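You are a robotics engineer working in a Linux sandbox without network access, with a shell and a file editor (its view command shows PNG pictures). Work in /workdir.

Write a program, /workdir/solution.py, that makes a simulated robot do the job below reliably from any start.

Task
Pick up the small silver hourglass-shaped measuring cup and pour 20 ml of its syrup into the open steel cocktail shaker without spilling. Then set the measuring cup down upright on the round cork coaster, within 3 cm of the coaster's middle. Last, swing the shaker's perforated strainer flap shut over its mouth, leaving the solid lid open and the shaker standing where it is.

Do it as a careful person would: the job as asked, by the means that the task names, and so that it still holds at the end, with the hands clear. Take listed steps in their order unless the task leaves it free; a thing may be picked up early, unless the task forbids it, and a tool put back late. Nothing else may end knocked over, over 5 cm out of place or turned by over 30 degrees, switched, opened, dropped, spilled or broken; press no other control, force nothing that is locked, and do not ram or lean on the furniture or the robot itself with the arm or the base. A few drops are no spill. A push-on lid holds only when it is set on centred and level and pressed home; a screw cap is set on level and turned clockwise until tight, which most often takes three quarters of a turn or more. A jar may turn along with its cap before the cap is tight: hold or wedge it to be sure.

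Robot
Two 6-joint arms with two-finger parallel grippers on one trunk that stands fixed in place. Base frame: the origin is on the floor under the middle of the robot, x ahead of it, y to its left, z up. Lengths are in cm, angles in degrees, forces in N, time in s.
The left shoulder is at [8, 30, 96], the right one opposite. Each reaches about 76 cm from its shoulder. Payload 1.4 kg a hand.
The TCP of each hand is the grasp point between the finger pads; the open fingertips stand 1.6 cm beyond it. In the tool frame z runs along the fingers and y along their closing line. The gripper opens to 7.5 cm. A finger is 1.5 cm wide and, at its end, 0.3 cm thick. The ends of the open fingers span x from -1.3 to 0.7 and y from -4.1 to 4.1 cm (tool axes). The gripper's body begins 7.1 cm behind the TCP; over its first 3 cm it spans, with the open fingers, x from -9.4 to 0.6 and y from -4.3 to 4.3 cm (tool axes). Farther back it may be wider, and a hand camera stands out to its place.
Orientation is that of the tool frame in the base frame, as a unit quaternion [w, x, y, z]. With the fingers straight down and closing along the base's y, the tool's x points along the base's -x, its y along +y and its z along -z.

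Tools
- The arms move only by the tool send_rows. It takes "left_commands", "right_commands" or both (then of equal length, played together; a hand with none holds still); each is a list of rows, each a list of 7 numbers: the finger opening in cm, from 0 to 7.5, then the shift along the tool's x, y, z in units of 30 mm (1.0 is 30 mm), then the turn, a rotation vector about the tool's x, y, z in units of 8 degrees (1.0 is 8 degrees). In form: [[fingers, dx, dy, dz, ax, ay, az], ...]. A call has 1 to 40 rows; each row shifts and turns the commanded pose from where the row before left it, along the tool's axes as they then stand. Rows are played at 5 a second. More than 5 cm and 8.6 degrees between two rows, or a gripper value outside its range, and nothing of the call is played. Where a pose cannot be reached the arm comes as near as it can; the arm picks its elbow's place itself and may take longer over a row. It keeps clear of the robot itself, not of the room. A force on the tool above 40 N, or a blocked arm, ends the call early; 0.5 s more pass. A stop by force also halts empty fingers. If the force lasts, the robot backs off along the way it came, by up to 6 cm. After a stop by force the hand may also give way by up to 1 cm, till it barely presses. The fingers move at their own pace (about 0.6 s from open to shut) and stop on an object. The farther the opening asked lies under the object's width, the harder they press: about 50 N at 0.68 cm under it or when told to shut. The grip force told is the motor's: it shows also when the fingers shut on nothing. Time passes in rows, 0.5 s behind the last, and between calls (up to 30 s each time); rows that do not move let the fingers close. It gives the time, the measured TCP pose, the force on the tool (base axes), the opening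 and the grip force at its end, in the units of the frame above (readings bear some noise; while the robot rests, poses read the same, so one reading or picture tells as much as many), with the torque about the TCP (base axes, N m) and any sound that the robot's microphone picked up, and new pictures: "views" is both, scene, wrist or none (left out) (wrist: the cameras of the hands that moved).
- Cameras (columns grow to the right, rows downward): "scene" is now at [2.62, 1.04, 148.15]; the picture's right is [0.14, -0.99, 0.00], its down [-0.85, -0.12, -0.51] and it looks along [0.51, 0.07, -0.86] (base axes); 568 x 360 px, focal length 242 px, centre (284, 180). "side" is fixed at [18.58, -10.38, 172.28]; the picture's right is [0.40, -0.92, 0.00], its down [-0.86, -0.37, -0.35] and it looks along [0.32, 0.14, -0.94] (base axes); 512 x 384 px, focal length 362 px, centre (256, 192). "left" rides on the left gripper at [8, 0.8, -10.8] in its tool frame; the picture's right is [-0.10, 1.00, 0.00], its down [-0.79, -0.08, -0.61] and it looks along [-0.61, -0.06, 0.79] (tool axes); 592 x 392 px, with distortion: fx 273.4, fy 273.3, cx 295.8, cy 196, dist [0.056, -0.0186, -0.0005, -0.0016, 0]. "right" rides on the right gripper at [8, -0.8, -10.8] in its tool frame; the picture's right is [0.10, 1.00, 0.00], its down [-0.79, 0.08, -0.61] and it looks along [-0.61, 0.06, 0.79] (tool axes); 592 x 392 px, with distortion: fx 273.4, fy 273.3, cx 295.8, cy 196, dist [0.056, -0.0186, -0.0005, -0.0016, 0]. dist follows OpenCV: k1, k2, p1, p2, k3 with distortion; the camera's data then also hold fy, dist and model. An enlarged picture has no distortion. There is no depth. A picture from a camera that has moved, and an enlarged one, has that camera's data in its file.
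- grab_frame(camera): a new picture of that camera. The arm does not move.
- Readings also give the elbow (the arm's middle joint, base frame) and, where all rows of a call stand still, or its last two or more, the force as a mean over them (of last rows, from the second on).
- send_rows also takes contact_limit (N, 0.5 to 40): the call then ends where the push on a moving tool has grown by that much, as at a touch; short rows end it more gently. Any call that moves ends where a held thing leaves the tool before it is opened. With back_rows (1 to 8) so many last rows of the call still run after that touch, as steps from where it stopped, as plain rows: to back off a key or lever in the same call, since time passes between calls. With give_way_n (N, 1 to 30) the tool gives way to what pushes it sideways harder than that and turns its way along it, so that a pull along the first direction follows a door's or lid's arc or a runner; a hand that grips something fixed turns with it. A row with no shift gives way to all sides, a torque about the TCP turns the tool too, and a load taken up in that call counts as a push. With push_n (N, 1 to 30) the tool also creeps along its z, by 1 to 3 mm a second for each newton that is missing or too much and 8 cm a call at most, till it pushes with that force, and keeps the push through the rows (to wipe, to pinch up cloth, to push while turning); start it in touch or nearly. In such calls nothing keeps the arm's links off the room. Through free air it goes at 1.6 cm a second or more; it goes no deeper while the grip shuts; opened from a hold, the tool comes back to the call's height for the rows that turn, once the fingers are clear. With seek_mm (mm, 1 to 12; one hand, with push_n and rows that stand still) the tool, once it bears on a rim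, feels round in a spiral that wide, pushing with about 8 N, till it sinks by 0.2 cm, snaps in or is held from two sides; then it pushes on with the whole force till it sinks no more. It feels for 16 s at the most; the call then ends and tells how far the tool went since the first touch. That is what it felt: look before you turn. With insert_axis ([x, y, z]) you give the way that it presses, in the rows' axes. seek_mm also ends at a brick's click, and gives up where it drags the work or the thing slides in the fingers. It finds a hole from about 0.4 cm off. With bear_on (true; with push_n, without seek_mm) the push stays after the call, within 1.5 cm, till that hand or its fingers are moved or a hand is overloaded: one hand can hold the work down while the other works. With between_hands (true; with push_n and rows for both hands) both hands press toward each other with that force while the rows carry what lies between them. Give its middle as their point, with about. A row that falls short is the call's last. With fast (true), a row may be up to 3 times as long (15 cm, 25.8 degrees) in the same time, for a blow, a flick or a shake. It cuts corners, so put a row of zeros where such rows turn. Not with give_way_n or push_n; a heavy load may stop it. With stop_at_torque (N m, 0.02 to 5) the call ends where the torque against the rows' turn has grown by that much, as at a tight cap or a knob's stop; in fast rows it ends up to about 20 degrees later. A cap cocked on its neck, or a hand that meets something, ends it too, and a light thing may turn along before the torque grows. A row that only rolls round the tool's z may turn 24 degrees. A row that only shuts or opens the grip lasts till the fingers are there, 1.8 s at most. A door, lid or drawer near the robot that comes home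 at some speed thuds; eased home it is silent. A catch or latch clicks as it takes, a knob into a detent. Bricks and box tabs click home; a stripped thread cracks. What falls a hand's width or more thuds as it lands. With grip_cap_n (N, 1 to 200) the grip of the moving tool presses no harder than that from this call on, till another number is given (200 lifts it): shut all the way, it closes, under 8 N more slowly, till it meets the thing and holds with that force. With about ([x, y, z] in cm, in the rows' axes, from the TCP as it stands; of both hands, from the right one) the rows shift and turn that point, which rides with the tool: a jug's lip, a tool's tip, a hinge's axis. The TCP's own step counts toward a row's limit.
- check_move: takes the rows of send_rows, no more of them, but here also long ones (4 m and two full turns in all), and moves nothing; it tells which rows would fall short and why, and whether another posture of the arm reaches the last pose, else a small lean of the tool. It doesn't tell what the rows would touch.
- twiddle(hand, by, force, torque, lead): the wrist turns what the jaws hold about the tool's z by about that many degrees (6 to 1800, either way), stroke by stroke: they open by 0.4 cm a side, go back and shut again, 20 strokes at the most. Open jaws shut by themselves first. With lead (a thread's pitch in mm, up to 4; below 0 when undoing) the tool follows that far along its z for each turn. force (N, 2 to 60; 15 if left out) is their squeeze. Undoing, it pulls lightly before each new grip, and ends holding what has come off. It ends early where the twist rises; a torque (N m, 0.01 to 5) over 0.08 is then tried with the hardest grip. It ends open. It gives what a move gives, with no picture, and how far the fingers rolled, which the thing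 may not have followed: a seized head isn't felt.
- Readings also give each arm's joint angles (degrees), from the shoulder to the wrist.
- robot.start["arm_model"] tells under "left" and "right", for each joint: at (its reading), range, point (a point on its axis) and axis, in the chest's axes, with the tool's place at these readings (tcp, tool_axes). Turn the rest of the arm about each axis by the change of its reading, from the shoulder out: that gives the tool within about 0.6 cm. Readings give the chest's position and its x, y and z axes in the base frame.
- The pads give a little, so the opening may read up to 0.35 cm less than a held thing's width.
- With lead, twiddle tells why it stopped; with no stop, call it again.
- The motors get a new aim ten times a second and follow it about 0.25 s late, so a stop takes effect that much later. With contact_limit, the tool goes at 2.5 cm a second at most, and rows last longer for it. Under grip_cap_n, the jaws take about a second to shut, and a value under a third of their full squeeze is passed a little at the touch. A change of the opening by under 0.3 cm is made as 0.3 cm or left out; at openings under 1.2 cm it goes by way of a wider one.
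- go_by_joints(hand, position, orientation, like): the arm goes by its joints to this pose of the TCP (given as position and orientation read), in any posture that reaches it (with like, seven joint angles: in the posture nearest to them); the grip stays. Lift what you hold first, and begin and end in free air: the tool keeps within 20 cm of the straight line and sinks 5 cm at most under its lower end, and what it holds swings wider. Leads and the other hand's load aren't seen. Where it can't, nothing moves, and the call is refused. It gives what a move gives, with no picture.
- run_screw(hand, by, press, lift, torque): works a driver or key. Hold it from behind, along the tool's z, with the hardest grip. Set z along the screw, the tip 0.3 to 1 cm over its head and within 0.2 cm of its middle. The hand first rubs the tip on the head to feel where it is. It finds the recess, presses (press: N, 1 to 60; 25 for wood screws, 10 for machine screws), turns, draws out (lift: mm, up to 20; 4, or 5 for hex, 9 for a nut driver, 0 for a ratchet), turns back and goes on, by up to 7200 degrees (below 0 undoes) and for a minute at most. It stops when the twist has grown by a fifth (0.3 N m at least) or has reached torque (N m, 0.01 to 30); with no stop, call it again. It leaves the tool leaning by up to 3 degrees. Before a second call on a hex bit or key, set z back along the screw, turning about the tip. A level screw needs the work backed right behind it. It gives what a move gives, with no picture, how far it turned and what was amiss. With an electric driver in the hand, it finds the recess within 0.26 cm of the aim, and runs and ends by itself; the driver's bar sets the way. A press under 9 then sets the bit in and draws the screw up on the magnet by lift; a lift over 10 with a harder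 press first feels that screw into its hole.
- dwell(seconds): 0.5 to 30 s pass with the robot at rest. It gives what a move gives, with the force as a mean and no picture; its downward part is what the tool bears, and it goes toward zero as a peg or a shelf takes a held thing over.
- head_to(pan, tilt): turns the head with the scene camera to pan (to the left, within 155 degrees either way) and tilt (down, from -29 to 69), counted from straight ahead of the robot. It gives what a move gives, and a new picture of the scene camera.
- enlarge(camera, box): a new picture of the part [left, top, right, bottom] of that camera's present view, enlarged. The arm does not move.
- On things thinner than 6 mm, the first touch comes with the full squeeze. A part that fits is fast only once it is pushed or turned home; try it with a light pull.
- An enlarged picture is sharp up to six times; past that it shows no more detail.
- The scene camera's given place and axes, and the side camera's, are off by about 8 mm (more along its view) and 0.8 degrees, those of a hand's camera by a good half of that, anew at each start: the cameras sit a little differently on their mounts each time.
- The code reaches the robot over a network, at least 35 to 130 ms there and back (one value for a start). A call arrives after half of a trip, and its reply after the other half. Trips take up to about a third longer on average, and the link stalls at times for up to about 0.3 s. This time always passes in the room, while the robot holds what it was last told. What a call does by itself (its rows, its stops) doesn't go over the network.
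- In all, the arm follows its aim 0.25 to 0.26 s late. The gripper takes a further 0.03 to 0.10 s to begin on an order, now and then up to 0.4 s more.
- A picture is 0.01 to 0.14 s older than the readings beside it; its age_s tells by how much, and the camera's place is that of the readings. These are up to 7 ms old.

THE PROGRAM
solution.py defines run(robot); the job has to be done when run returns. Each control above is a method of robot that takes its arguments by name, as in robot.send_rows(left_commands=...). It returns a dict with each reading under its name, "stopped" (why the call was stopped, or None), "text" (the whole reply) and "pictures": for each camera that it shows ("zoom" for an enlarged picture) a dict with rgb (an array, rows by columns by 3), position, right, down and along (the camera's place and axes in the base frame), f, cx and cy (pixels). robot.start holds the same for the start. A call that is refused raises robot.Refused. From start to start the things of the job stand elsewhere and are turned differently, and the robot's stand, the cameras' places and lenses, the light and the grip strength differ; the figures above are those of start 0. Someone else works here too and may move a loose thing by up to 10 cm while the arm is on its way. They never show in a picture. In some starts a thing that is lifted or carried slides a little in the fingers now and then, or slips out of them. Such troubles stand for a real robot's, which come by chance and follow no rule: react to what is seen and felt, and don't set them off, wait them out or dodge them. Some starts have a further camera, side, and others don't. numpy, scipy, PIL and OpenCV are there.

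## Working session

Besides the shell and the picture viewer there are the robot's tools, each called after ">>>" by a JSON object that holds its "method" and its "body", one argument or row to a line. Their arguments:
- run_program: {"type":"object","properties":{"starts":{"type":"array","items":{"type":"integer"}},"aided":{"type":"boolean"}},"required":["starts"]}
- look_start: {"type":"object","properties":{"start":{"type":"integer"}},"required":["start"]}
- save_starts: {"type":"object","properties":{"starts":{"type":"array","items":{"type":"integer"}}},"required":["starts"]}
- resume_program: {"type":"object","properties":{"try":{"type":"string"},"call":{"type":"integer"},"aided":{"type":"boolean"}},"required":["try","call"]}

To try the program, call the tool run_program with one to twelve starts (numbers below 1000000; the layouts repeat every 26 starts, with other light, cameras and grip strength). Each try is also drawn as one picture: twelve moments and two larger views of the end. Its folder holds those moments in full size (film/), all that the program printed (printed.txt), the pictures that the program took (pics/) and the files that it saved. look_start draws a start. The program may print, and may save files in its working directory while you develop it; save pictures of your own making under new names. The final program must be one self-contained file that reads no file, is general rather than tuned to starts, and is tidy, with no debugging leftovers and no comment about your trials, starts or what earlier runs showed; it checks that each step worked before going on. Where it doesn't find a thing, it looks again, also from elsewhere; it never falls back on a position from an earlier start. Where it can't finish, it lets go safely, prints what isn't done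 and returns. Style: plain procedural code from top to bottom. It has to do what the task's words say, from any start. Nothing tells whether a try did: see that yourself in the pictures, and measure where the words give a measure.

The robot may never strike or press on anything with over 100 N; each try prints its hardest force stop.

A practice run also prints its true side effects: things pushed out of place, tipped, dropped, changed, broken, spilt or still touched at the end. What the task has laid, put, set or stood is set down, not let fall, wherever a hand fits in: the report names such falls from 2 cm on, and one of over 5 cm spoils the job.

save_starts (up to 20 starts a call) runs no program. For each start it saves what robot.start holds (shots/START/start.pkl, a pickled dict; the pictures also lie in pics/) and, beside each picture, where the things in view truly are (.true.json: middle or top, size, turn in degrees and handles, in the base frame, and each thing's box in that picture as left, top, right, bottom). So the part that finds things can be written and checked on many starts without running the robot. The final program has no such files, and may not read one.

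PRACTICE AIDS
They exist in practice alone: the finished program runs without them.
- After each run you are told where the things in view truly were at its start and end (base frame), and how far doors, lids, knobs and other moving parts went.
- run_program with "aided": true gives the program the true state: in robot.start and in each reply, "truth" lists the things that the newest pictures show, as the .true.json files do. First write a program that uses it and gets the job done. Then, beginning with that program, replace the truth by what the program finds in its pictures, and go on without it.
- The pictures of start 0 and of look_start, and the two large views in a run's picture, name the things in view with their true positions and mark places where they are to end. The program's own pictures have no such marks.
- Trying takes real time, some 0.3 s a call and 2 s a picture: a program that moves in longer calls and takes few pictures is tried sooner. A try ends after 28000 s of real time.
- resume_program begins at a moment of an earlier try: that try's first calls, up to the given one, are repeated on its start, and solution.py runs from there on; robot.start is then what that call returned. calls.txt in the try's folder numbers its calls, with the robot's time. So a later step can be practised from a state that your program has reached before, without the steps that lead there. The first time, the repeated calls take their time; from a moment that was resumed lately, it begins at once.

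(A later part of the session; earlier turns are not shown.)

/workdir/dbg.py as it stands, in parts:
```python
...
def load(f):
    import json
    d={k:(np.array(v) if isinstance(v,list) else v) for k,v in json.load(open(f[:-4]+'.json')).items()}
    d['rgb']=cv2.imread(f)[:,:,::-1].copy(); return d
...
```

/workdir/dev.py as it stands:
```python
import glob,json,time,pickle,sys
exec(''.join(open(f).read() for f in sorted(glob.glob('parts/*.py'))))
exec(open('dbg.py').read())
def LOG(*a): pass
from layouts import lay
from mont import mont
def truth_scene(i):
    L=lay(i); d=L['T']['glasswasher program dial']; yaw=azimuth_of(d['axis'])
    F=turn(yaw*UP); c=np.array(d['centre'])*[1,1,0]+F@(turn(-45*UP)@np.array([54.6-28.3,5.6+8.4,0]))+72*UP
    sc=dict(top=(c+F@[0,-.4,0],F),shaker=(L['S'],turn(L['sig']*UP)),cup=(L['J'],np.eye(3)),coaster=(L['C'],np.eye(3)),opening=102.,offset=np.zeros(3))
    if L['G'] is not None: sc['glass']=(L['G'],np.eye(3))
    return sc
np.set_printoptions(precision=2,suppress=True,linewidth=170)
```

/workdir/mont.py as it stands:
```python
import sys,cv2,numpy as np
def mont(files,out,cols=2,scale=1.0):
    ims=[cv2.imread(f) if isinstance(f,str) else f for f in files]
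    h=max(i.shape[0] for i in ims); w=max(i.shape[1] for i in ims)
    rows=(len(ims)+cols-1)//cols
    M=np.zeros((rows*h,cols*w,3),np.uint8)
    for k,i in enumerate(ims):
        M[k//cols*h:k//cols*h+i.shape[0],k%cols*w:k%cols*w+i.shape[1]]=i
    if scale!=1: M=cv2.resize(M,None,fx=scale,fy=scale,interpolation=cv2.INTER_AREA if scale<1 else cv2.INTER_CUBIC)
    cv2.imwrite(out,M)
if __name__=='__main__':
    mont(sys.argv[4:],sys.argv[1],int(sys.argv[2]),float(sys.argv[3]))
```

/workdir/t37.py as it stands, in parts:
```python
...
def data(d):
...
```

>>> {"method": "run_program", "body": {
  "starts": [8,24,5,16,18,23,0,2],
  "aided": true
}}

```text
start 8: the program ran to its end; ended at 317 s after 224 calls; force stops 0; side effects: none; picture: runs/025_start8/film.png
truly, at the start (base frame, cm): jigger middle [35.1, 5.2, 76.4], turned -62.0 degrees; left cocktail shaker middle [70.6, 6.9, 79.9], turned 1.0 degrees; coaster middle [56.3, -13.7, 72.3], turned 112.0 degrees; left cocktail shaker strainer middle [74.3, 8.5, 92.5], turned to 102.0 degrees (shut 0.0, open 104.0); glasswasher start button middle [50.9, -29.7, 64.1], slid to -0.0 (shut 0.0, open 0.2); shot glass middle [64.6, 29.3, 75.0], turned 45.0 degrees; glasswasher program dial middle [31.9, -12.0, 64.7], turned to 0.0 degrees (shut 0.0, open 240.0); left cocktail shaker lid middle [66.1, 8.9, 91.9], turned to 102.1 degrees (shut 0.0, open 104.0)
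truly, at the end (base frame, cm): jigger middle [49.2, 16.3, 76.4], turned -31.0 degrees; left cocktail shaker middle [70.6, 6.9, 79.9], turned 1.0 degrees; coaster middle [56.3, -13.7, 72.3], turned 112.0 degrees; left cocktail shaker strainer middle [74.3, 8.5, 92.5], turned to 102.1 degrees (shut 0.0, open 104.0); glasswasher program dial middle [31.9, -12.0, 64.7], turned to 0.0 degrees (shut 0.0, open 240.0); glasswasher start button middle [50.9, -29.7, 64.1], slid to -0.0 (shut 0.0, open 0.2); glasswasher power button middle [25.4, -4.3, 64.1], slid to -0.0 (shut 0.0, open 0.2); shot glass middle [64.6, 29.3, 75.0], turned 45.0 degrees; left cocktail shaker lid middle [66.1, 8.9, 91.9], turned to 102.4 degrees (shut 0.0, open 104.0)
truly, parts that move: left cocktail shaker strainer turns from 0 (shut) to 104 (open) degrees: 102 at the start, 102 to 102.1 on the way, 102.1 at the end; glasswasher start button slides from 0 (shut) to 2 (open) mm: -0 at the start, -0 to -0 on the way, -0 at the end; glasswasher program dial turns from 0 (shut) to 240 (open) degrees: 0 at the start, 0 to 0 on the way, 0 at the end; left cocktail shaker lid turns from 0 (shut) to 104 (open) degrees: 102.1 at the start, 102.1 to 102.4 on the way, 102.4 at the end; glasswasher door turns from 0 (shut) to 88 (open) degrees: -0 at the start, -0 to -0 on the way, -0 at the end; machine isolator switch turns from 0 (shut) to 90 (open) degrees: 90 at the start, 90 to 90 on the way, 90 at the end; glasswasher power button slides from 0 (shut) to 2 (open) mm: -0 at the start, -0 to -0 on the way, -0 at the end
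Trouble: the hand's camera doesn't find the cup
Trouble: the hand's camera doesn't find the cup
Trouble: the hand's camera doesn't find the cup
Trouble: the hand's camera doesn't find the cup
Trouble: the hand's camera doesn't find the cup
Trouble: the hand's camera doesn't find the cup
Trouble: the hand's camera doesn't find the cup
Trouble: the hand's camera doesn't find the cup
Trouble: the hand's camera doesn't find the cup
Not done: setting the cup on the coaster, shutting the strainer
real 698 s

start 24: the program ran to its end; ended at 268 s after 205 calls; force stops 0; side effects: none; picture: runs/025_start24/film.png
truly, at the start (base frame, cm): jigger middle [40.4, -2.5, 76.4], turned 171.0 degrees; left cocktail shaker middle [71.6, -4.1, 79.9], turned -101.0 degrees; coaster middle [59.3, -17.2, 72.3], turned 89.0 degrees; left cocktail shaker strainer middle [72.4, -8.0, 92.5], turned to 102.0 degrees (shut 0.0, open 104.0); glasswasher start button middle [47.4, -40.3, 64.1], slid to -0.0 (shut 0.0, open 0.2); glasswasher program dial middle [28.3, -22.6, 64.7], turned to 0.0 degrees (shut 0.0, open 240.0); shot glass middle [59.0, 5.1, 75.0], turned 45.0 degrees
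truly, at the end (base frame, cm): jigger middle [59.2, -16.3, 77.0], turned -177.0 degrees; left cocktail shaker middle [71.6, -4.1, 79.9], turned -101.0 degrees; coaster middle [59.3, -17.2, 72.3], turned 89.0 degrees; left cocktail shaker strainer middle [69.8, -3.3, 87.5], turned to -0.0 degrees (shut 0.0, open 104.0); glasswasher program dial middle [28.3, -22.6, 64.7], turned to 0.0 degrees (shut 0.0, open 240.0)
truly, parts that move: left cocktail shaker strainer turns from 0 (shut) to 104 (open) degrees: 102 at the start, -0 to 102.2 on the way, -0 at the end; glasswasher start button slides from 0 (shut) to 2 (open) mm: -0 at the start, -0 to -0 on the way, -0 at the end; glasswasher program dial turns from 0 (shut) to 240 (open) degrees: 0 at the start, 0 to 0 on the way, 0 at the end; left cocktail shaker lid turns from 0 (shut) to 104 (open) degrees: 102.1 at the start, 102.1 to 103.6 on the way, 103.6 at the end; glasswasher door turns from 0 (shut) to 88 (open) degrees: -0 at the start, -0 to -0 on the way, -0 at the end; machine isolator switch turns from 0 (shut) to 90 (open) degrees: 90 at the start, 90 to 90 on the way, 90 at the end
Done.
real 613 s

start 5: the program ran to its end; ended at 376 s after 294 calls; force stops 0; side effects: none; picture: runs/025_start5/film.png
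truly, at the start (base frame, cm): jigger middle [34.0, 0.9, 76.4], turned 172.0 degrees; left cocktail shaker middle [44.9, 16.2, 79.9], turned -31.0 degrees; coaster middle [54.2, -11.2, 72.3], turned -50.0 degrees; left cocktail shaker strainer middle [48.9, 15.6, 92.5], turned to 102.0 degrees (shut 0.0, open 104.0); left cocktail shaker lid middle [42.2, 20.3, 91.9], turned to 102.1 degrees (shut 0.0, open 104.0); shot glass middle [51.8, 23.5, 75.0], turned 45.0 degrees; glasswasher start button middle [50.9, -22.6, 64.1], slid to -0.0 (shut 0.0, open 0.2); glasswasher program dial middle [31.9, -4.9, 64.7], turned to 0.0 degrees (shut 0.0, open 240.0)
truly, at the end (base frame, cm): jigger middle [53.7, -10.3, 77.0], turned 139.0 degrees; left cocktail shaker middle [44.9, 16.2, 79.9], turned -31.0 degrees; coaster middle [54.2, -11.2, 72.3], turned -50.0 degrees; left cocktail shaker strainer middle [43.6, 14.8, 87.5], turned to -0.0 degrees (shut 0.0, open 104.0); left cocktail shaker lid middle [42.2, 20.4, 91.8], turned to 103.7 degrees (shut 0.0, open 104.0); shot glass middle [50.8, 21.4, 75.0], turned 57.0 degrees; glasswasher start button middle [50.9, -22.6, 64.1], slid to -0.0 (shut 0.0, open 0.2); glasswasher program dial middle [31.9, -4.9, 64.7], turned to 0.0 degrees (shut 0.0, open 240.0); glasswasher power button middle [25.4, 2.8, 64.1], slid to -0.0 (shut 0.0, open 0.2)
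truly, parts that move: left cocktail shaker strainer turns from 0 (shut) to 104 (open) degrees: 102 at the start, -0 to 102.3 on the way, -0 at the end; left cocktail shaker lid turns from 0 (shut) to 104 (open) degrees: 102.1 at the start, 102.1 to 103.7 on the way, 103.7 at the end; glasswasher start button slides from 0 (shut) to 2 (open) mm: -0 at the start, -0 to -0 on the way, -0 at the end; glasswasher program dial turns from 0 (shut) to 240 (open) degrees: 0 at the start, 0 to 0 on the way, 0 at the end; glasswasher door turns from 0 (shut) to 88 (open) degrees: -0 at the start, -0 to -0 on the way, -0 at the end; machine isolator switch turns from 0 (shut) to 90 (open) degrees: 90 at the start, 90 to 90 on the way, 90 at the end; glasswasher power button slides from 0 (shut) to 2 (open) mm: -0 at the start, -0 to -0 on the way, -0 at the end
Done.
real 826 s

start 16: the program ran to its end; ended at 467 s after 358 calls; force stops 0; side effects: none; picture: runs/025_start16/film.png
truly, at the start (base frame, cm): jigger middle [37.1, 3.9, 76.4], turned 82.0 degrees; left cocktail shaker middle [75.1, 13.4, 79.9], turned -2.0 degrees; coaster middle [64.1, 3.7, 72.3], turned 26.0 degrees; left cocktail shaker strainer middle [78.8, 14.8, 92.5], turned to 102.0 degrees (shut 0.0, open 104.0); shot glass middle [58.8, 30.5, 75.0], turned 45.0 degrees; glasswasher start button middle [50.9, -22.6, 64.1], slid to -0.0 (shut 0.0, open 0.2); left cocktail shaker lid middle [70.7, 15.7, 91.9], turned to 102.1 degrees (shut 0.0, open 104.0); glasswasher program dial middle [31.9, -4.9, 64.7], turned to 0.0 degrees (shut 0.0, open 240.0)
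truly, at the end (base frame, cm): jigger middle [64.6, 3.3, 77.0], turned 120.0 degrees; left cocktail shaker middle [75.2, 13.4, 79.9], turned -4.0 degrees; coaster middle [64.1, 3.7, 72.3], turned 26.0 degrees; left cocktail shaker strainer middle [74.7, 11.5, 87.5], turned to -0.0 degrees (shut 0.0, open 104.0); shot glass middle [58.8, 30.5, 75.0], turned 45.0 degrees; glasswasher start button middle [50.9, -22.6, 64.1], slid to -0.0 (shut 0.0, open 0.2)
truly, parts that move: left cocktail shaker strainer turns from 0 (shut) to 104 (open) degrees: 102 at the start, -0 to 102.1 on the way, -0 at the end; glasswasher start button slides from 0 (shut) to 2 (open) mm: -0 at the start, -0 to -0 on the way, -0 at the end; left cocktail shaker lid turns from 0 (shut) to 104 (open) degrees: 102.1 at the start, 102.1 to 104 on the way, 104 at the end; glasswasher program dial turns from 0 (shut) to 240 (open) degrees: 0 at the start, 0 to 0 on the way, 0 at the end; glasswasher door turns from 0 (shut) to 88 (open) degrees: -0 at the start, -0 to -0 on the way, -0 at the end; machine isolator switch turns from 0 (shut) to 90 (open) degrees: 90 at the start, 90 to 90 on the way, 90 at the end
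Trouble: the cup has shifted in the fingers and doesn't show
Trouble: the cup slides in the fingers
Done.
real 1015 s

start 18: the program ran to its end; ended at 232 s after 243 calls; force stops 0; side effects: none; picture: runs/025_start18/film.png
truly, at the start (base frame, cm): jigger middle [27.9, 3.5, 76.4], turned 124.0 degrees; left cocktail shaker middle [46.5, -4.7, 79.9], turned -112.0 degrees; coaster middle [57.4, -17.0, 72.3], turned -79.0 degrees; left cocktail shaker strainer middle [46.5, -8.7, 92.5], turned to 102.0 degrees (shut 0.0, open 104.0); shot glass middle [47.5, 19.2, 75.0], turned 45.0 degrees; glasswasher start button middle [47.4, -26.2, 64.1], slid to -0.0 (shut 0.0, open 0.2); left cocktail shaker lid middle [50.1, -1.3, 91.9], turned to 102.1 degrees (shut 0.0, open 104.0); glasswasher program dial middle [28.3, -8.4, 64.7], turned to 0.0 degrees (shut 0.0, open 240.0)
truly, at the end (base frame, cm): jigger middle [57.2, -7.1, 76.4], turned -161.0 degrees; left cocktail shaker middle [46.0, -4.3, 79.9], turned -113.0 degrees; coaster middle [57.4, -17.0, 72.3], turned -79.0 degrees; left cocktail shaker strainer middle [45.9, -8.4, 92.5], turned to 102.1 degrees (shut 0.0, open 104.0); shot glass middle [47.5, 19.2, 75.0], turned 45.0 degrees; glasswasher start button middle [47.4, -26.2, 64.1], slid to -0.0 (shut 0.0, open 0.2); left cocktail shaker lid middle [49.7, -1.1, 91.9], turned to 102.4 degrees (shut 0.0, open 104.0); glasswasher program dial middle [28.3, -8.4, 64.7], turned to 0.0 degrees (shut 0.0, open 240.0)
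truly, parts that move: left cocktail shaker strainer turns from 0 (shut) to 104 (open) degrees: 102 at the start, 102 to 102.1 on the way, 102.1 at the end; glasswasher start button slides from 0 (shut) to 2 (open) mm: -0 at the start, -0 to -0 on the way, -0 at the end; left cocktail shaker lid turns from 0 (shut) to 104 (open) degrees: 102.1 at the start, 102.1 to 102.4 on the way, 102.4 at the end; glasswasher program dial turns from 0 (shut) to 240 (open) degrees: 0 at the start, 0 to 0 on the way, 0 at the end; glasswasher power button slides from 0 (shut) to 2 (open) mm: -0 at the start, -0 to -0 on the way, -0 at the end; glasswasher door turns from 0 (shut) to 88 (open) degrees: -0 at the start, -0 to -0 on the way, -0 at the end; machine isolator switch turns from 0 (shut) to 90 (open) degrees: 90 at the start, 90 to 90 on the way, 90 at the end
Trouble: the cup slides in the fingers
Trouble: there is no clear way for the cup
Trouble: there is no clear way for the cup
Trouble: there is no clear way for the cup
Trouble: there is no clear way for the cup
Trouble: there is no clear way for the cup
Trouble: there is no clear way for the cup
Trouble: there is no clear way for the cup
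Trouble: there is no clear way for the cup
Not done: setting the cup on the coaster, shutting the strainer
real 655 s

start 23: the program ran to its end; ended at 353 s after 266 calls; force stops 0; side effects: none; picture: runs/025_start23/film.png
truly, at the start (base frame, cm): jigger middle [46.0, 1.3, 76.4], turned -148.0 degrees; left cocktail shaker middle [72.8, 9.4, 79.9], turned -21.0 degrees; coaster middle [52.9, -11.2, 72.3], turned 61.0 degrees; left cocktail shaker strainer middle [76.8, 9.5, 92.5], turned to 102.0 degrees (shut 0.0, open 104.0); glasswasher start button middle [47.4, -26.2, 64.1], slid to -0.0 (shut 0.0, open 0.2); shot glass middle [61.3, 16.9, 75.0], turned 45.0 degrees; glasswasher program dial middle [28.3, -8.4, 64.7], turned to 0.0 degrees (shut 0.0, open 240.0); left cocktail shaker lid middle [69.5, 13.0, 91.9], turned to 102.1 degrees (shut 0.0, open 104.0)
truly, at the end (base frame, cm): jigger middle [52.7, -10.5, 77.0], turned -167.0 degrees; left cocktail shaker middle [73.1, 9.3, 79.9], turned -25.0 degrees; coaster middle [52.9, -11.2, 72.3], turned 61.0 degrees; left cocktail shaker strainer middle [71.9, 7.7, 87.5], turned to -0.0 degrees (shut 0.0, open 104.0); glasswasher start button middle [47.4, -26.2, 64.1], slid to -0.0 (shut 0.0, open 0.2); glasswasher program dial middle [28.3, -8.4, 64.7], turned to 0.0 degrees (shut 0.0, open 240.0); shot glass middle [61.3, 16.9, 75.0], turned 45.0 degrees
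truly, parts that move: left cocktail shaker strainer turns from 0 (shut) to 104 (open) degrees: 102 at the start, -0 to 102.1 on the way, -0 at the end; glasswasher start button slides from 0 (shut) to 2 (open) mm: -0 at the start, -0 to -0 on the way, -0 at the end; glasswasher program dial turns from 0 (shut) to 240 (open) degrees: 0 at the start, 0 to 0 on the way, 0 at the end; left cocktail shaker lid turns from 0 (shut) to 104 (open) degrees: 102.1 at the start, 102.1 to 103.1 on the way, 103.1 at the end; glasswasher door turns from 0 (shut) to 88 (open) degrees: -0 at the start, -0 to -0 on the way, -0 at the end; machine isolator switch turns from 0 (shut) to 90 (open) degrees: 90 at the start, 90 to 90 on the way, 90 at the end
Done.
real 736 s

start 0: the program ran to its end; ended at 354 s after 276 calls; force stops 0; side effects: none; picture: runs/025_start0/film.png
truly, at the start (base frame, cm): jigger middle [35.4, 2.0, 76.4], turned 130.0 degrees; left cocktail shaker middle [65.8, 10.9, 79.9], turned 162.0 degrees; coaster middle [60.0, -13.6, 72.3], turned -119.0 degrees; left cocktail shaker strainer middle [61.8, 10.6, 92.5], turned to 102.0 degrees (shut 0.0, open 104.0); shot glass middle [56.5, 21.7, 75.0], turned 45.0 degrees; glasswasher start button middle [47.4, -26.2, 64.1], slid to -0.0 (shut 0.0, open 0.2); glasswasher program dial middle [28.3, -8.4, 64.7], turned to 0.0 degrees (shut 0.0, open 240.0); left cocktail shaker lid middle [69.3, 7.5, 91.9], turned to 102.1 degrees (shut 0.0, open 104.0)
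truly, at the end (base frame, cm): jigger middle [59.8, -13.6, 77.0], turned 140.0 degrees; left cocktail shaker middle [65.7, 10.9, 79.9], turned 163.0 degrees; coaster middle [60.0, -13.6, 72.3], turned -119.0 degrees; left cocktail shaker strainer middle [66.7, 12.6, 87.5], turned to -0.0 degrees (shut 0.0, open 104.0); shot glass middle [56.5, 21.7, 75.0], turned 45.0 degrees; glasswasher start button middle [47.4, -26.2, 64.1], slid to -0.0 (shut 0.0, open 0.2); glasswasher program dial middle [28.3, -8.4, 64.7], turned to 0.0 degrees (shut 0.0, open 240.0)
truly, parts that move: left cocktail shaker strainer turns from 0 (shut) to 104 (open) degrees: 102 at the start, -0 to 102.2 on the way, -0 at the end; glasswasher start button slides from 0 (shut) to 2 (open) mm: -0 at the start, -0 to -0 on the way, -0 at the end; glasswasher program dial turns from 0 (shut) to 240 (open) degrees: 0 at the start, 0 to 0 on the way, 0 at the end; left cocktail shaker lid turns from 0 (shut) to 104 (open) degrees: 102.1 at the start, 102.1 to 104 on the way, 104 at the end; glasswasher door turns from 0 (shut) to 88 (open) degrees: -0 at the start, -0 to -0 on the way, -0 at the end; machine isolator switch turns from 0 (shut) to 90 (open) degrees: 90 at the start, 90 to 90 on the way, 90 at the end
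Done.
real 758 s

start 2: the program ran to its end; ended at 536 s after 364 calls; force stops 0; side effects: none; picture: runs/025_start2/film.png
truly, at the start (base frame, cm): jigger middle [33.4, -5.1, 76.4], turned 42.0 degrees; left cocktail shaker middle [65.0, -4.3, 79.9], turned 174.0 degrees; coaster middle [45.1, 2.0, 72.3], turned -18.0 degrees; left cocktail shaker strainer middle [61.1, -5.5, 92.5], turned to 102.0 degrees (shut 0.0, open 104.0); shot glass middle [53.1, 25.1, 75.0], turned 45.0 degrees; glasswasher start button middle [50.9, -29.7, 64.1], slid to -0.0 (shut 0.0, open 0.2); glasswasher program dial middle [31.9, -12.0, 64.7], turned to 0.0 degrees (shut 0.0, open 240.0); left cocktail shaker lid middle [69.2, -6.9, 91.9], turned to 102.1 degrees (shut 0.0, open 104.0)
truly, at the end (base frame, cm): jigger middle [45.2, 2.7, 77.0], turned 31.0 degrees; left cocktail shaker middle [65.0, -4.3, 79.9], turned 174.0 degrees; coaster middle [45.1, 2.0, 72.3], turned -18.0 degrees; left cocktail shaker strainer middle [61.1, -5.5, 92.5], turned to 102.0 degrees (shut 0.0, open 104.0); shot glass middle [53.1, 25.1, 75.0], turned 45.0 degrees; glasswasher start button middle [50.9, -29.7, 64.1], slid to -0.0 (shut 0.0, open 0.2); glasswasher program dial middle [31.9, -12.0, 64.7], turned to 0.0 degrees (shut 0.0, open 240.0); glasswasher power button middle [25.4, -4.3, 64.1], slid to -0.0 (shut 0.0, open 0.2)
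truly, parts that move: left cocktail shaker strainer turns from 0 (shut) to 104 (open) degrees: 102 at the start, 102 to 102 on the way, 102 at the end; glasswasher start button slides from 0 (shut) to 2 (open) mm: -0 at the start, -0 to -0 on the way, -0 at the end; glasswasher program dial turns from 0 (shut) to 240 (open) degrees: 0 at the start, 0 to 0 on the way, 0 at the end; left cocktail shaker lid turns from 0 (shut) to 104 (open) degrees: 102.1 at the start, 102.1 to 102.3 on the way, 102.3 at the end; glasswasher door turns from 0 (shut) to 88 (open) degrees: -0 at the start, -0 to -0 on the way, -0 at the end; machine isolator switch turns from 0 (shut) to 90 (open) degrees: 90 at the start, 90 to 90 on the way, 90 at the end; glasswasher power button slides from 0 (shut) to 2 (open) mm: -0 at the start, -0 to -0 on the way, -0 at the end
Trouble: the shaker has gone from before the fingers
Trouble: the shaker has gone from before the fingers
Trouble: the shaker has gone from before the fingers
Trouble: the shaker has gone from before the fingers
Trouble: the shaker has gone from before the fingers
Trouble: the shaker has gone from before the fingers
Trouble: the shaker has gone from before the fingers
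Trouble: the shaker has gone from before the fingers
Trouble: the shaker has gone from before the fingers
Not done: shutting the strainer
real 1062 s
```

```bash
cd /workdir; for s in 8 24 5 16 18 23 0 2; do echo "== $s $(grep ' content' runs/025_start$s/log.txt | awk '{print $3}' | tr '\n' ' ')"; grep calibrate runs/025_start$s/log.txt | sed 's/lean.*//' | tr '\n' ';'; echo; grep " sight " runs/025_start$s/log.txt | sed 's/ lean.*#/ #/; s/ sight //; s/haker//; s/cup/c/; s/^[0-9]*//' | head -22| tr -s ' ' | tr '\n' ';'; echo; done
```

```text
== 8 24.80 5.70 
7 calibrate left [ 0.24  2.   -2.75] [ 0.69  0.   -0.3 ] 0.59 ;7 calibrate right [ 2.29 10.64  2.08] [ 0.48  0.9  -3.01] 0.69 ;
c [-0.71 0.06 -0.15] 0.65 #6;c [-0.02 -0.6 0.01] 0.70 #7;c [-0.17 0.3 -0.2 ] 0.66 #8;s [-0.65 -0.63 0.12] 0.62 #11;s [ 0.03 0.36 -0.01] 0.62 #14;s [ 0.06 -0.04 0.14] 0.61 #16;s [ 0.53 0.45 -0.14] 0.41 #18;s [-0.1 -0.07 -0.11] 0.40 #20;c [-0.7 4.11 -0.26] 0.36 #26;c [-3.9 2.38 1.45] 0.33 #27;c [-1.3 4.28 -0.16] 0.34 #28;c [-3.01 3.06 0.96] 0.39 #29;c [-1.52 4.25 0.23] 0.32 #30;c [-0.51 4.22 -0.32] 0.35 #31;c [-1.32 4.25 -0.13] 0.36 #32;c [-0.22 4.16 -0.34] 0.39 #33;c [-3.81 2.45 1.27] 0.35 #34;
== 24 25.27 4.44 
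7 calibrate left [ 1.49 -1.31 -2.04] [-0.76  0.64  0.47] 0.64 ;7 calibrate right [0.95 3.75 0.69] [-0.58  0.48 -0.76] 0.64 ;
c [-0.09 -0.48 0.46] 0.73 #6;c [ 0.12 -0.45 0.2 ] 0.72 #7;c [ 0.16 -0.21 0.14] 0.74 #8;s [-0.02 0.08 -0.24] 0.74 #11;s [-0.09 -0.08 0.19] 0.59 #14;s [-0.08 -0.03 0.08] 0.68 #16;s [ 0.51 -0.03 -0.22] 0.62 #18;s [0.01 0.04 0.01] 0.59 #20;c [-0.86 2.67 -0.7 ] 0.71 #26;c [-0.35 -0.34 0.06] 0.63 #27;c [ 0.59 -0.2 -0.25] 0.74 #28;s [ 0.16 -0.7 0.31] 0.70 #39;s [-0.46 -0.32 -0.33] 0.65 #40;
== 5 25.77 None 
7 calibrate left [-1.5   2.91  5.12] [ 1.73  2.39 -0.25] 0.60 ;7 calibrate right [-0.09 -1.8  -4.06] [0.34 0.83 0.53] 0.55 ;
c [-1.06 -1.52 0.26] 0.75 #6;c [-0.03 -0.18 0.05] 0.65 #7;c [0.08 0.15 0.08] 0.82 #8;c [-0.65 -0.14 -1.15] 0.67 #13;c [ 0.39 -0. -0.01] 0.66 #14;c [ 0.08 -0.04 0.05] 0.57 #15;s [ 0.43 -0.8 0.66] 0.74 #18;s [ 0.11 0.46 -0.31] 0.74 #21;s [ 0.15 -0.04 -0.08] 0.75 #23;s [-0.41 -0.58 -0.16] 0.59 #25;s [0.35 0.85 0.08] 0.61 #27;c [-0.61 1.27 -0.04] 0.67 #33;c [-0.19 0.33 -0.11] 0.58 #34;c [-0.23 0.34 0.25] 0.64 #35;s [ 0.06 -2. 0.93] 0.67 #48;s [ 0.37 -0.3 0.37] 0.73 #49;
== 16 24.85 24.85 5.21 
7 calibrate left [-1.65  0.2  -2.54] [ 1.71 -1.58  0.38] 0.61 ;7 calibrate right [-0.14 -5.64 -1.31] [ 0.55 -2.99  1.73] 0.62 ;
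c [-1.76 1.16 0.62] 0.73 #6;c [ 0.13 -0.16 0.17] 0.67 #7;c [0.11 0.06 0.22] 0.72 #8;c [-0.29 0.88 -1.07] 0.58 #13;c [ 0.32 -0.31 -0.06] 0.63 #14;c [ 0.08 -0.27 0.34] 0.63 #15;c [-0.24 0.34 -0.32] 0.69 #22;c [ 0.08 -0. -0.01] 0.66 #23;c [ 0.37 -0.57 0.4 ] 0.53 #24;s [-1.02 0.82 0.02] 0.58 #27;s [ 0.62 0.8 -0.1 ] 0.52 #30;s [ 0.06 0.13 -0.04] 0.52 #32;s [ 0.03 0.12 -0.07] 0.38 #34;s [-0.06 -0.01 -0.03] 0.39 #36;c [ 0.47 -2.07 1.8 ] 0.71 #42;c [0.06 0.28 0.14] 0.65 #43;c [0.38 0.58 0.1 ] 0.74 #44;c [-1.11 0.14 -2.21] 0.63 #49;c [ 0.08 0.17 -0.01] 0.55 #50;c [ 0.06 -0.11 0.05] 0.69 #51;s [-0.67 -0.19 -0.04] 0.59 #58;s [-0.01 0.5 0.03] 0.20 #59;
== 18 24.09 4.03 
7 calibrate left [-0.92  3.29 -2.23] [1.12 0.29 0.23] 0.65 ;7 calibrate right [ 4.02  0.12 -5.12] [ 0.14  0.05 -0.04] 0.59 ;
c [-0.42 -0.62 -0.92] 0.45 #6;c [ 0.01 -0.51 -0.11] 0.58 #7;c [-0.01 -0.25 -0.02] 0.65 #8;s [ 0.37 -0.13 0.45] 0.61 #11;s [-0.45 -0.19 0.19] 0.61 #14;s [ 0.88 -0.28 0.02] 0.66 #16;s [-0.37 0.14 -0.09] 0.59 #18;s [ 0.04 0.02 -0.01] 0.58 #20;c [-0.39 0.83 0.53] 0.62 #26;c [ 0.11 0.12 -0.1 ] 0.56 #27;c [0.15 0.07 0.03] 0.64 #28;
== 23 24.87 5.12 
7 calibrate left [ 0.23 -1.1   0.85] [0.55 2.26 0.55] 0.62 ;7 calibrate right [-0.46 -1.19  2.32] [-0.14  1.09  0.56] 0.62 ;
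c [-0.77 -1.22 0.39] 0.64 #6;c [ 0.09 0.22 -0.01] 0.61 #7;c [0.08 0.11 0.04] 0.69 #8;c [-0.09 -0.5 -0.48] 0.70 #14;c [0.11 0.07 0.01] 0.69 #15;c [0.12 0.07 0.01] 0.63 #16;s [ 0.17 -0.23 0.24] 0.66 #19;s [0.11 0.47 0.14] 0.63 #22;s [0.11 0.17 0.03] 0.54 #24;s [ 0.23 0.13 -0.12] 0.34 #26;s [-0.44 -0.12 0.15] 0.31 #28;c [-0.46 -0.53 0.27] 0.74 #34;c [-0.01 0.3 -0.03] 0.70 #35;c [0.1 0.16 0.1 ] 0.72 #36;s [ 0.73 -0.41 -0.36] 0.72 #47;s [-0.53 0.39 -0.25] 0.28 #48;
== 0 25.82 5.75 
7 calibrate left [-2.78  3.13  1.1 ] [ 0.25 -0.2  -0.29] 0.62 ;7 calibrate right [ 0.69  1.64 -0.45] [-0.26 -0.48 -0.29] 0.65 ;
c [0.15 0.86 0.22] 0.81 #6;c [-0.04 0.7 -0.19] 0.69 #7;c [-0.08 -0.05 -0.05] 0.77 #8;c [ 0.51 -0.65 -0.65] 0.67 #15;c [-0.01 -0.15 -0.29] 0.76 #16;c [-0.05 -0.18 -0.07] 0.69 #17;s [-0.23 0.38 0.37] 0.67 #20;s [-0.22 -0.58 0.08] 0.67 #23;s [ 0.11 -0.06 -0.02] 0.56 #25;s [ 0.28 -0.73 -0.34] 0.47 #27;s [-0.41 0.95 0.5 ] 0.42 #29;c [-0.97 0.98 0.69] 0.79 #35;c [ 0.24 -0.18 -0.14] 0.74 #36;c [ 0.1 -0.07 -0. ] 0.82 #37;s [ 0.54 -1.37 -0.09] 0.58 #50;s [ 0.38 -0.23 0.07] 0.43 #51;
== 2 25.87 5.63 
7 calibrate left [-1.22  4.44 -1.21] [-0.57 -0.58 -1.15] 0.61 ;7 calibrate right [-0.76  1.34 -2.45] [-0.62 -0.03 -0.01] 0.56 ;
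c [0.52 0.14 0.19] 0.82 #6;c [0.05 0.19 0.09] 0.68 #7;c [-0.01 0.59 -0.21] 0.71 #8;c [ 0.61 -0.44 -0.79] 0.66 #15;c [-0.23 -0.4 -0.24] 0.67 #16;c [-0.07 -0.25 -0.13] 0.67 #17;s [ 0.02 -1.09 0.79] 0.66 #20;s [-0.66 0.46 -0.18] 0.69 #23;s [-0.08 0.21 0.19] 0.68 #25;s [ 0.08 -0.07 -0.06] 0.61 #27;s [ 0.03 -0.01 -0.04] 0.58 #29;c [0.14 1.11 0.71] 0.80 #35;c [-0.13 0.06 0.02] 0.65 #36;c [-0.02 0.42 -0.18] 0.76 #37;s [ 0.38 -2.66 0.24] 0.66 #42;s [-1.7 -0.28 0.68] 0.06 #43;s [-0.36 1.34 -0.22] 0.61 #45;s [ 0.49 -1.39 -0.53] 0.00 #46;s [ 0.12 -0.43 -0.25] 0.62 #48;s [-1.89 -0.58 0.64] 0.08 #49;s [-0.02 0.06 0. ] 0.59 #51;s [-1.82 0.01 0.57] 0.07 #52;
```

```bash
cd /workdir && export OMP_NUM_THREADS=1; cat > t44.py <<'E'
from t37 import *
for d in sys.argv[1:]:
    s=int(d.split('start')[1]); st=pickle.load(open('shots/%d/start.pkl'%s,'rb')); print(s)
    for hand,D in data(d).items():
        D=[x for x in D if x[1]>(.55 if x[0]=='cup' else .5)]
        print('  ',hand[0],' '.join('%s%d %s'%(x[0][0],x[2][0],(x[3][0]-x[4][0]).round(1)) for x in D[::2]))
E
python3 t44.py runs/025_start*;  python3 mont.py v/a.png 3 0.75 runs/025_start8/fit0[12]*jpg runs/025_start8/fit26*jpg runs/025_start2/fit4[23]*jpg runs/025_start16/fit59*jpg
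```

```text
0
   l c-18 [ 0.5  0.3 -0.7] c2 [ 0.4  0.  -1. ] s13 [ 0.5 -0.2 -0.6] s22 [ 0.3 -0.7  0. ]
   r c20 [0.  0.2 0.2] c36 [-0.1  0.8 -0. ] c60 [-0.5  0.8  0.1]
16
   l c-13 [-0.2  0.1 -0.1] c4 [ 0.2 -0.4  0.2] c-8 [ 0.1 -0.2 -0.1] s21 [0.6 0.3 0.2] c25 [-0.  -0.  -0.1] s5 [-0.1 -0.7 -0.1]
   r c19 [-0.3 -0.7  0.6] c35 [-0.1 -0.8  1. ] c51 [ 0.8 -0.6  2. ]
18
   l c22 [ 0.1 -0.5 -1. ] s26 [ 0.5 -0.8 -0.6] s37 [ 0.9 -1.2 -0.4] s34 [ 0.6 -1.1 -0.5]
   r c-8 [ 0.2 -0.2  0. ] c6 [ 0.5 -0.  -0. ]
2
   l c-5 [ 0.6  0.3 -0.7] c13 [ 0.3 -0.3 -1.1] s24 [ 0.1 -1.1 -0.5] s26 [ 0.1 -0.9 -0.3] s38 [ 0.5 -2.   0.4] s22 [ 0.2 -1.1 -0.1] s22 [ 0.2 -1.  -0. ] s22 [ 0.2 -1.  -0. ] s22 [ 0.2 -1.  -0. ]
   r c8 [-0.2 -0.2  0.2] c25 [-0.1  0.5  0.1] c37 [-0.3  0.4  0.3]
23
   l c-19 [-0.4 -0.  -0.1] c-1 [-0.2  0.1 -0. ] s23 [0.4 0.1 0.3] s35 [ 0.7 -0.2  0.4]
   r c25 [-0.5 -0.   0.4] c31 [-0.4  0.3  0.4] c47 [-0.6  0.2  0.7]
24
   l c21 [-0.6 -0.3  0.5] c33 [-0.3 -0.9  0.8] s26 [-0.1 -0.6  0.8] s24 [ 0.4 -0.7  0.6]
   r c61 [-1.   1.9 -0.1] c54 [-0.7  1.4 -0.3] s6 [-0.5  0.5 -0.3]
5
   l c70 [-0.6 -0.2 -0.8] c59 [-0.1 -0.2 -0.7] s46 [ 0.9 -0.3 -0.4] s45 [ 0.6 -0.9 -0.6] c-20 [ 0.5  0.2 -0.6] c-8 [ 0.1  0.9 -0.4]
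   r c26 [-0.1  0.1  0.3] c36 [-0.1  0.1  0.4] s32 [ 0.3 -0.4  0.9]
8
   l c4 [-0.2 -0.  -0.1] c24 [-0.3 -0.3 -0.3] s28 [-0.4 -0.5 -0.2]
   r 
```

View /workdir/v/a.png

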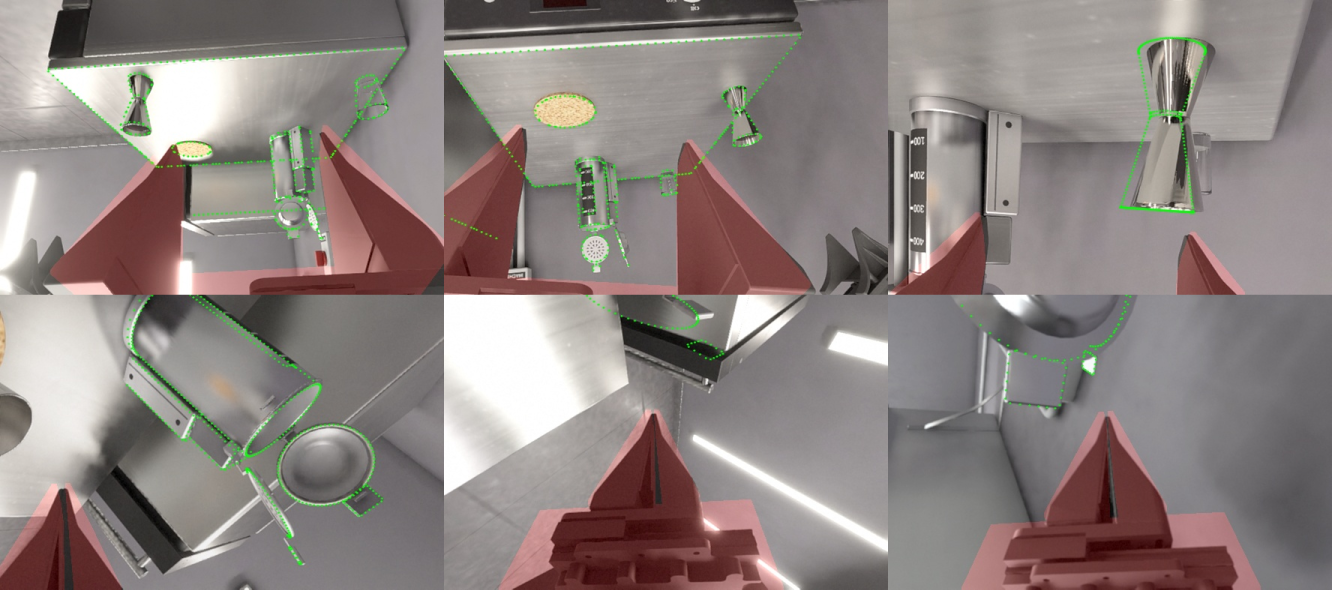

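```bash
cd /workdir; wc -l parts/*.py; ls; ls runs | tail -20
```

```text
   84 parts/00_head.py
   77 parts/10_geometry.py
  316 parts/20_vision.py
  114 parts/30_arm.py
  127 parts/40_model.py
  239 parts/50_survey.py
  230 parts/60_plan.py
  344 parts/70_job.py
 1531 total
__pycache__
build.sh
cal_ref.txt
dbg.py
dev.py
e10.py
e11.py
e12.py
e9.py
ecommon.py
ed.py
exp_common.py
layouts.py
lib0.py
log.py
lv.py
mont.py
o1.txt
o2.txt
parts
parts_v1
pics
plan_test.py
pt2.py
q1.pkl
q2.pkl
runs
scenes.pkl
shaker.json
shfit.py
shots
solution.py
start0
summ.py
t1.py
t10.py
t11.py
t12.py
t13.py
t14.py
t15.py
t16.py
t17.py
t18.py
t19.py
t2.py
t20.py
t21.py
t22.py
t23.py
t24.py
t25.py
t26.py
t27.py
t28.py
t29.py
t3.py
t30-r.py
t30.py
t31.py
t32.py
t33.py
t34.py
t35.py
t36.py
t37.py
t38.py
t39.py
t4.py
t40.py
t41.py
t42.py
t43.py
t44.py
t5.py
t6.py
t7.py
t8.py
tab.py
v
vis.py
x1.py
x2.py
x3.py
x4.py
x5.py
023_start1
023_start13
023_start3
023_start9
024_start11
024_start15
024_start19
024_start21
024_start24
024_start3
024_start6
024_start8
025_start0
025_start16
025_start18
025_start2
025_start23
025_start24
025_start5
025_start8
```

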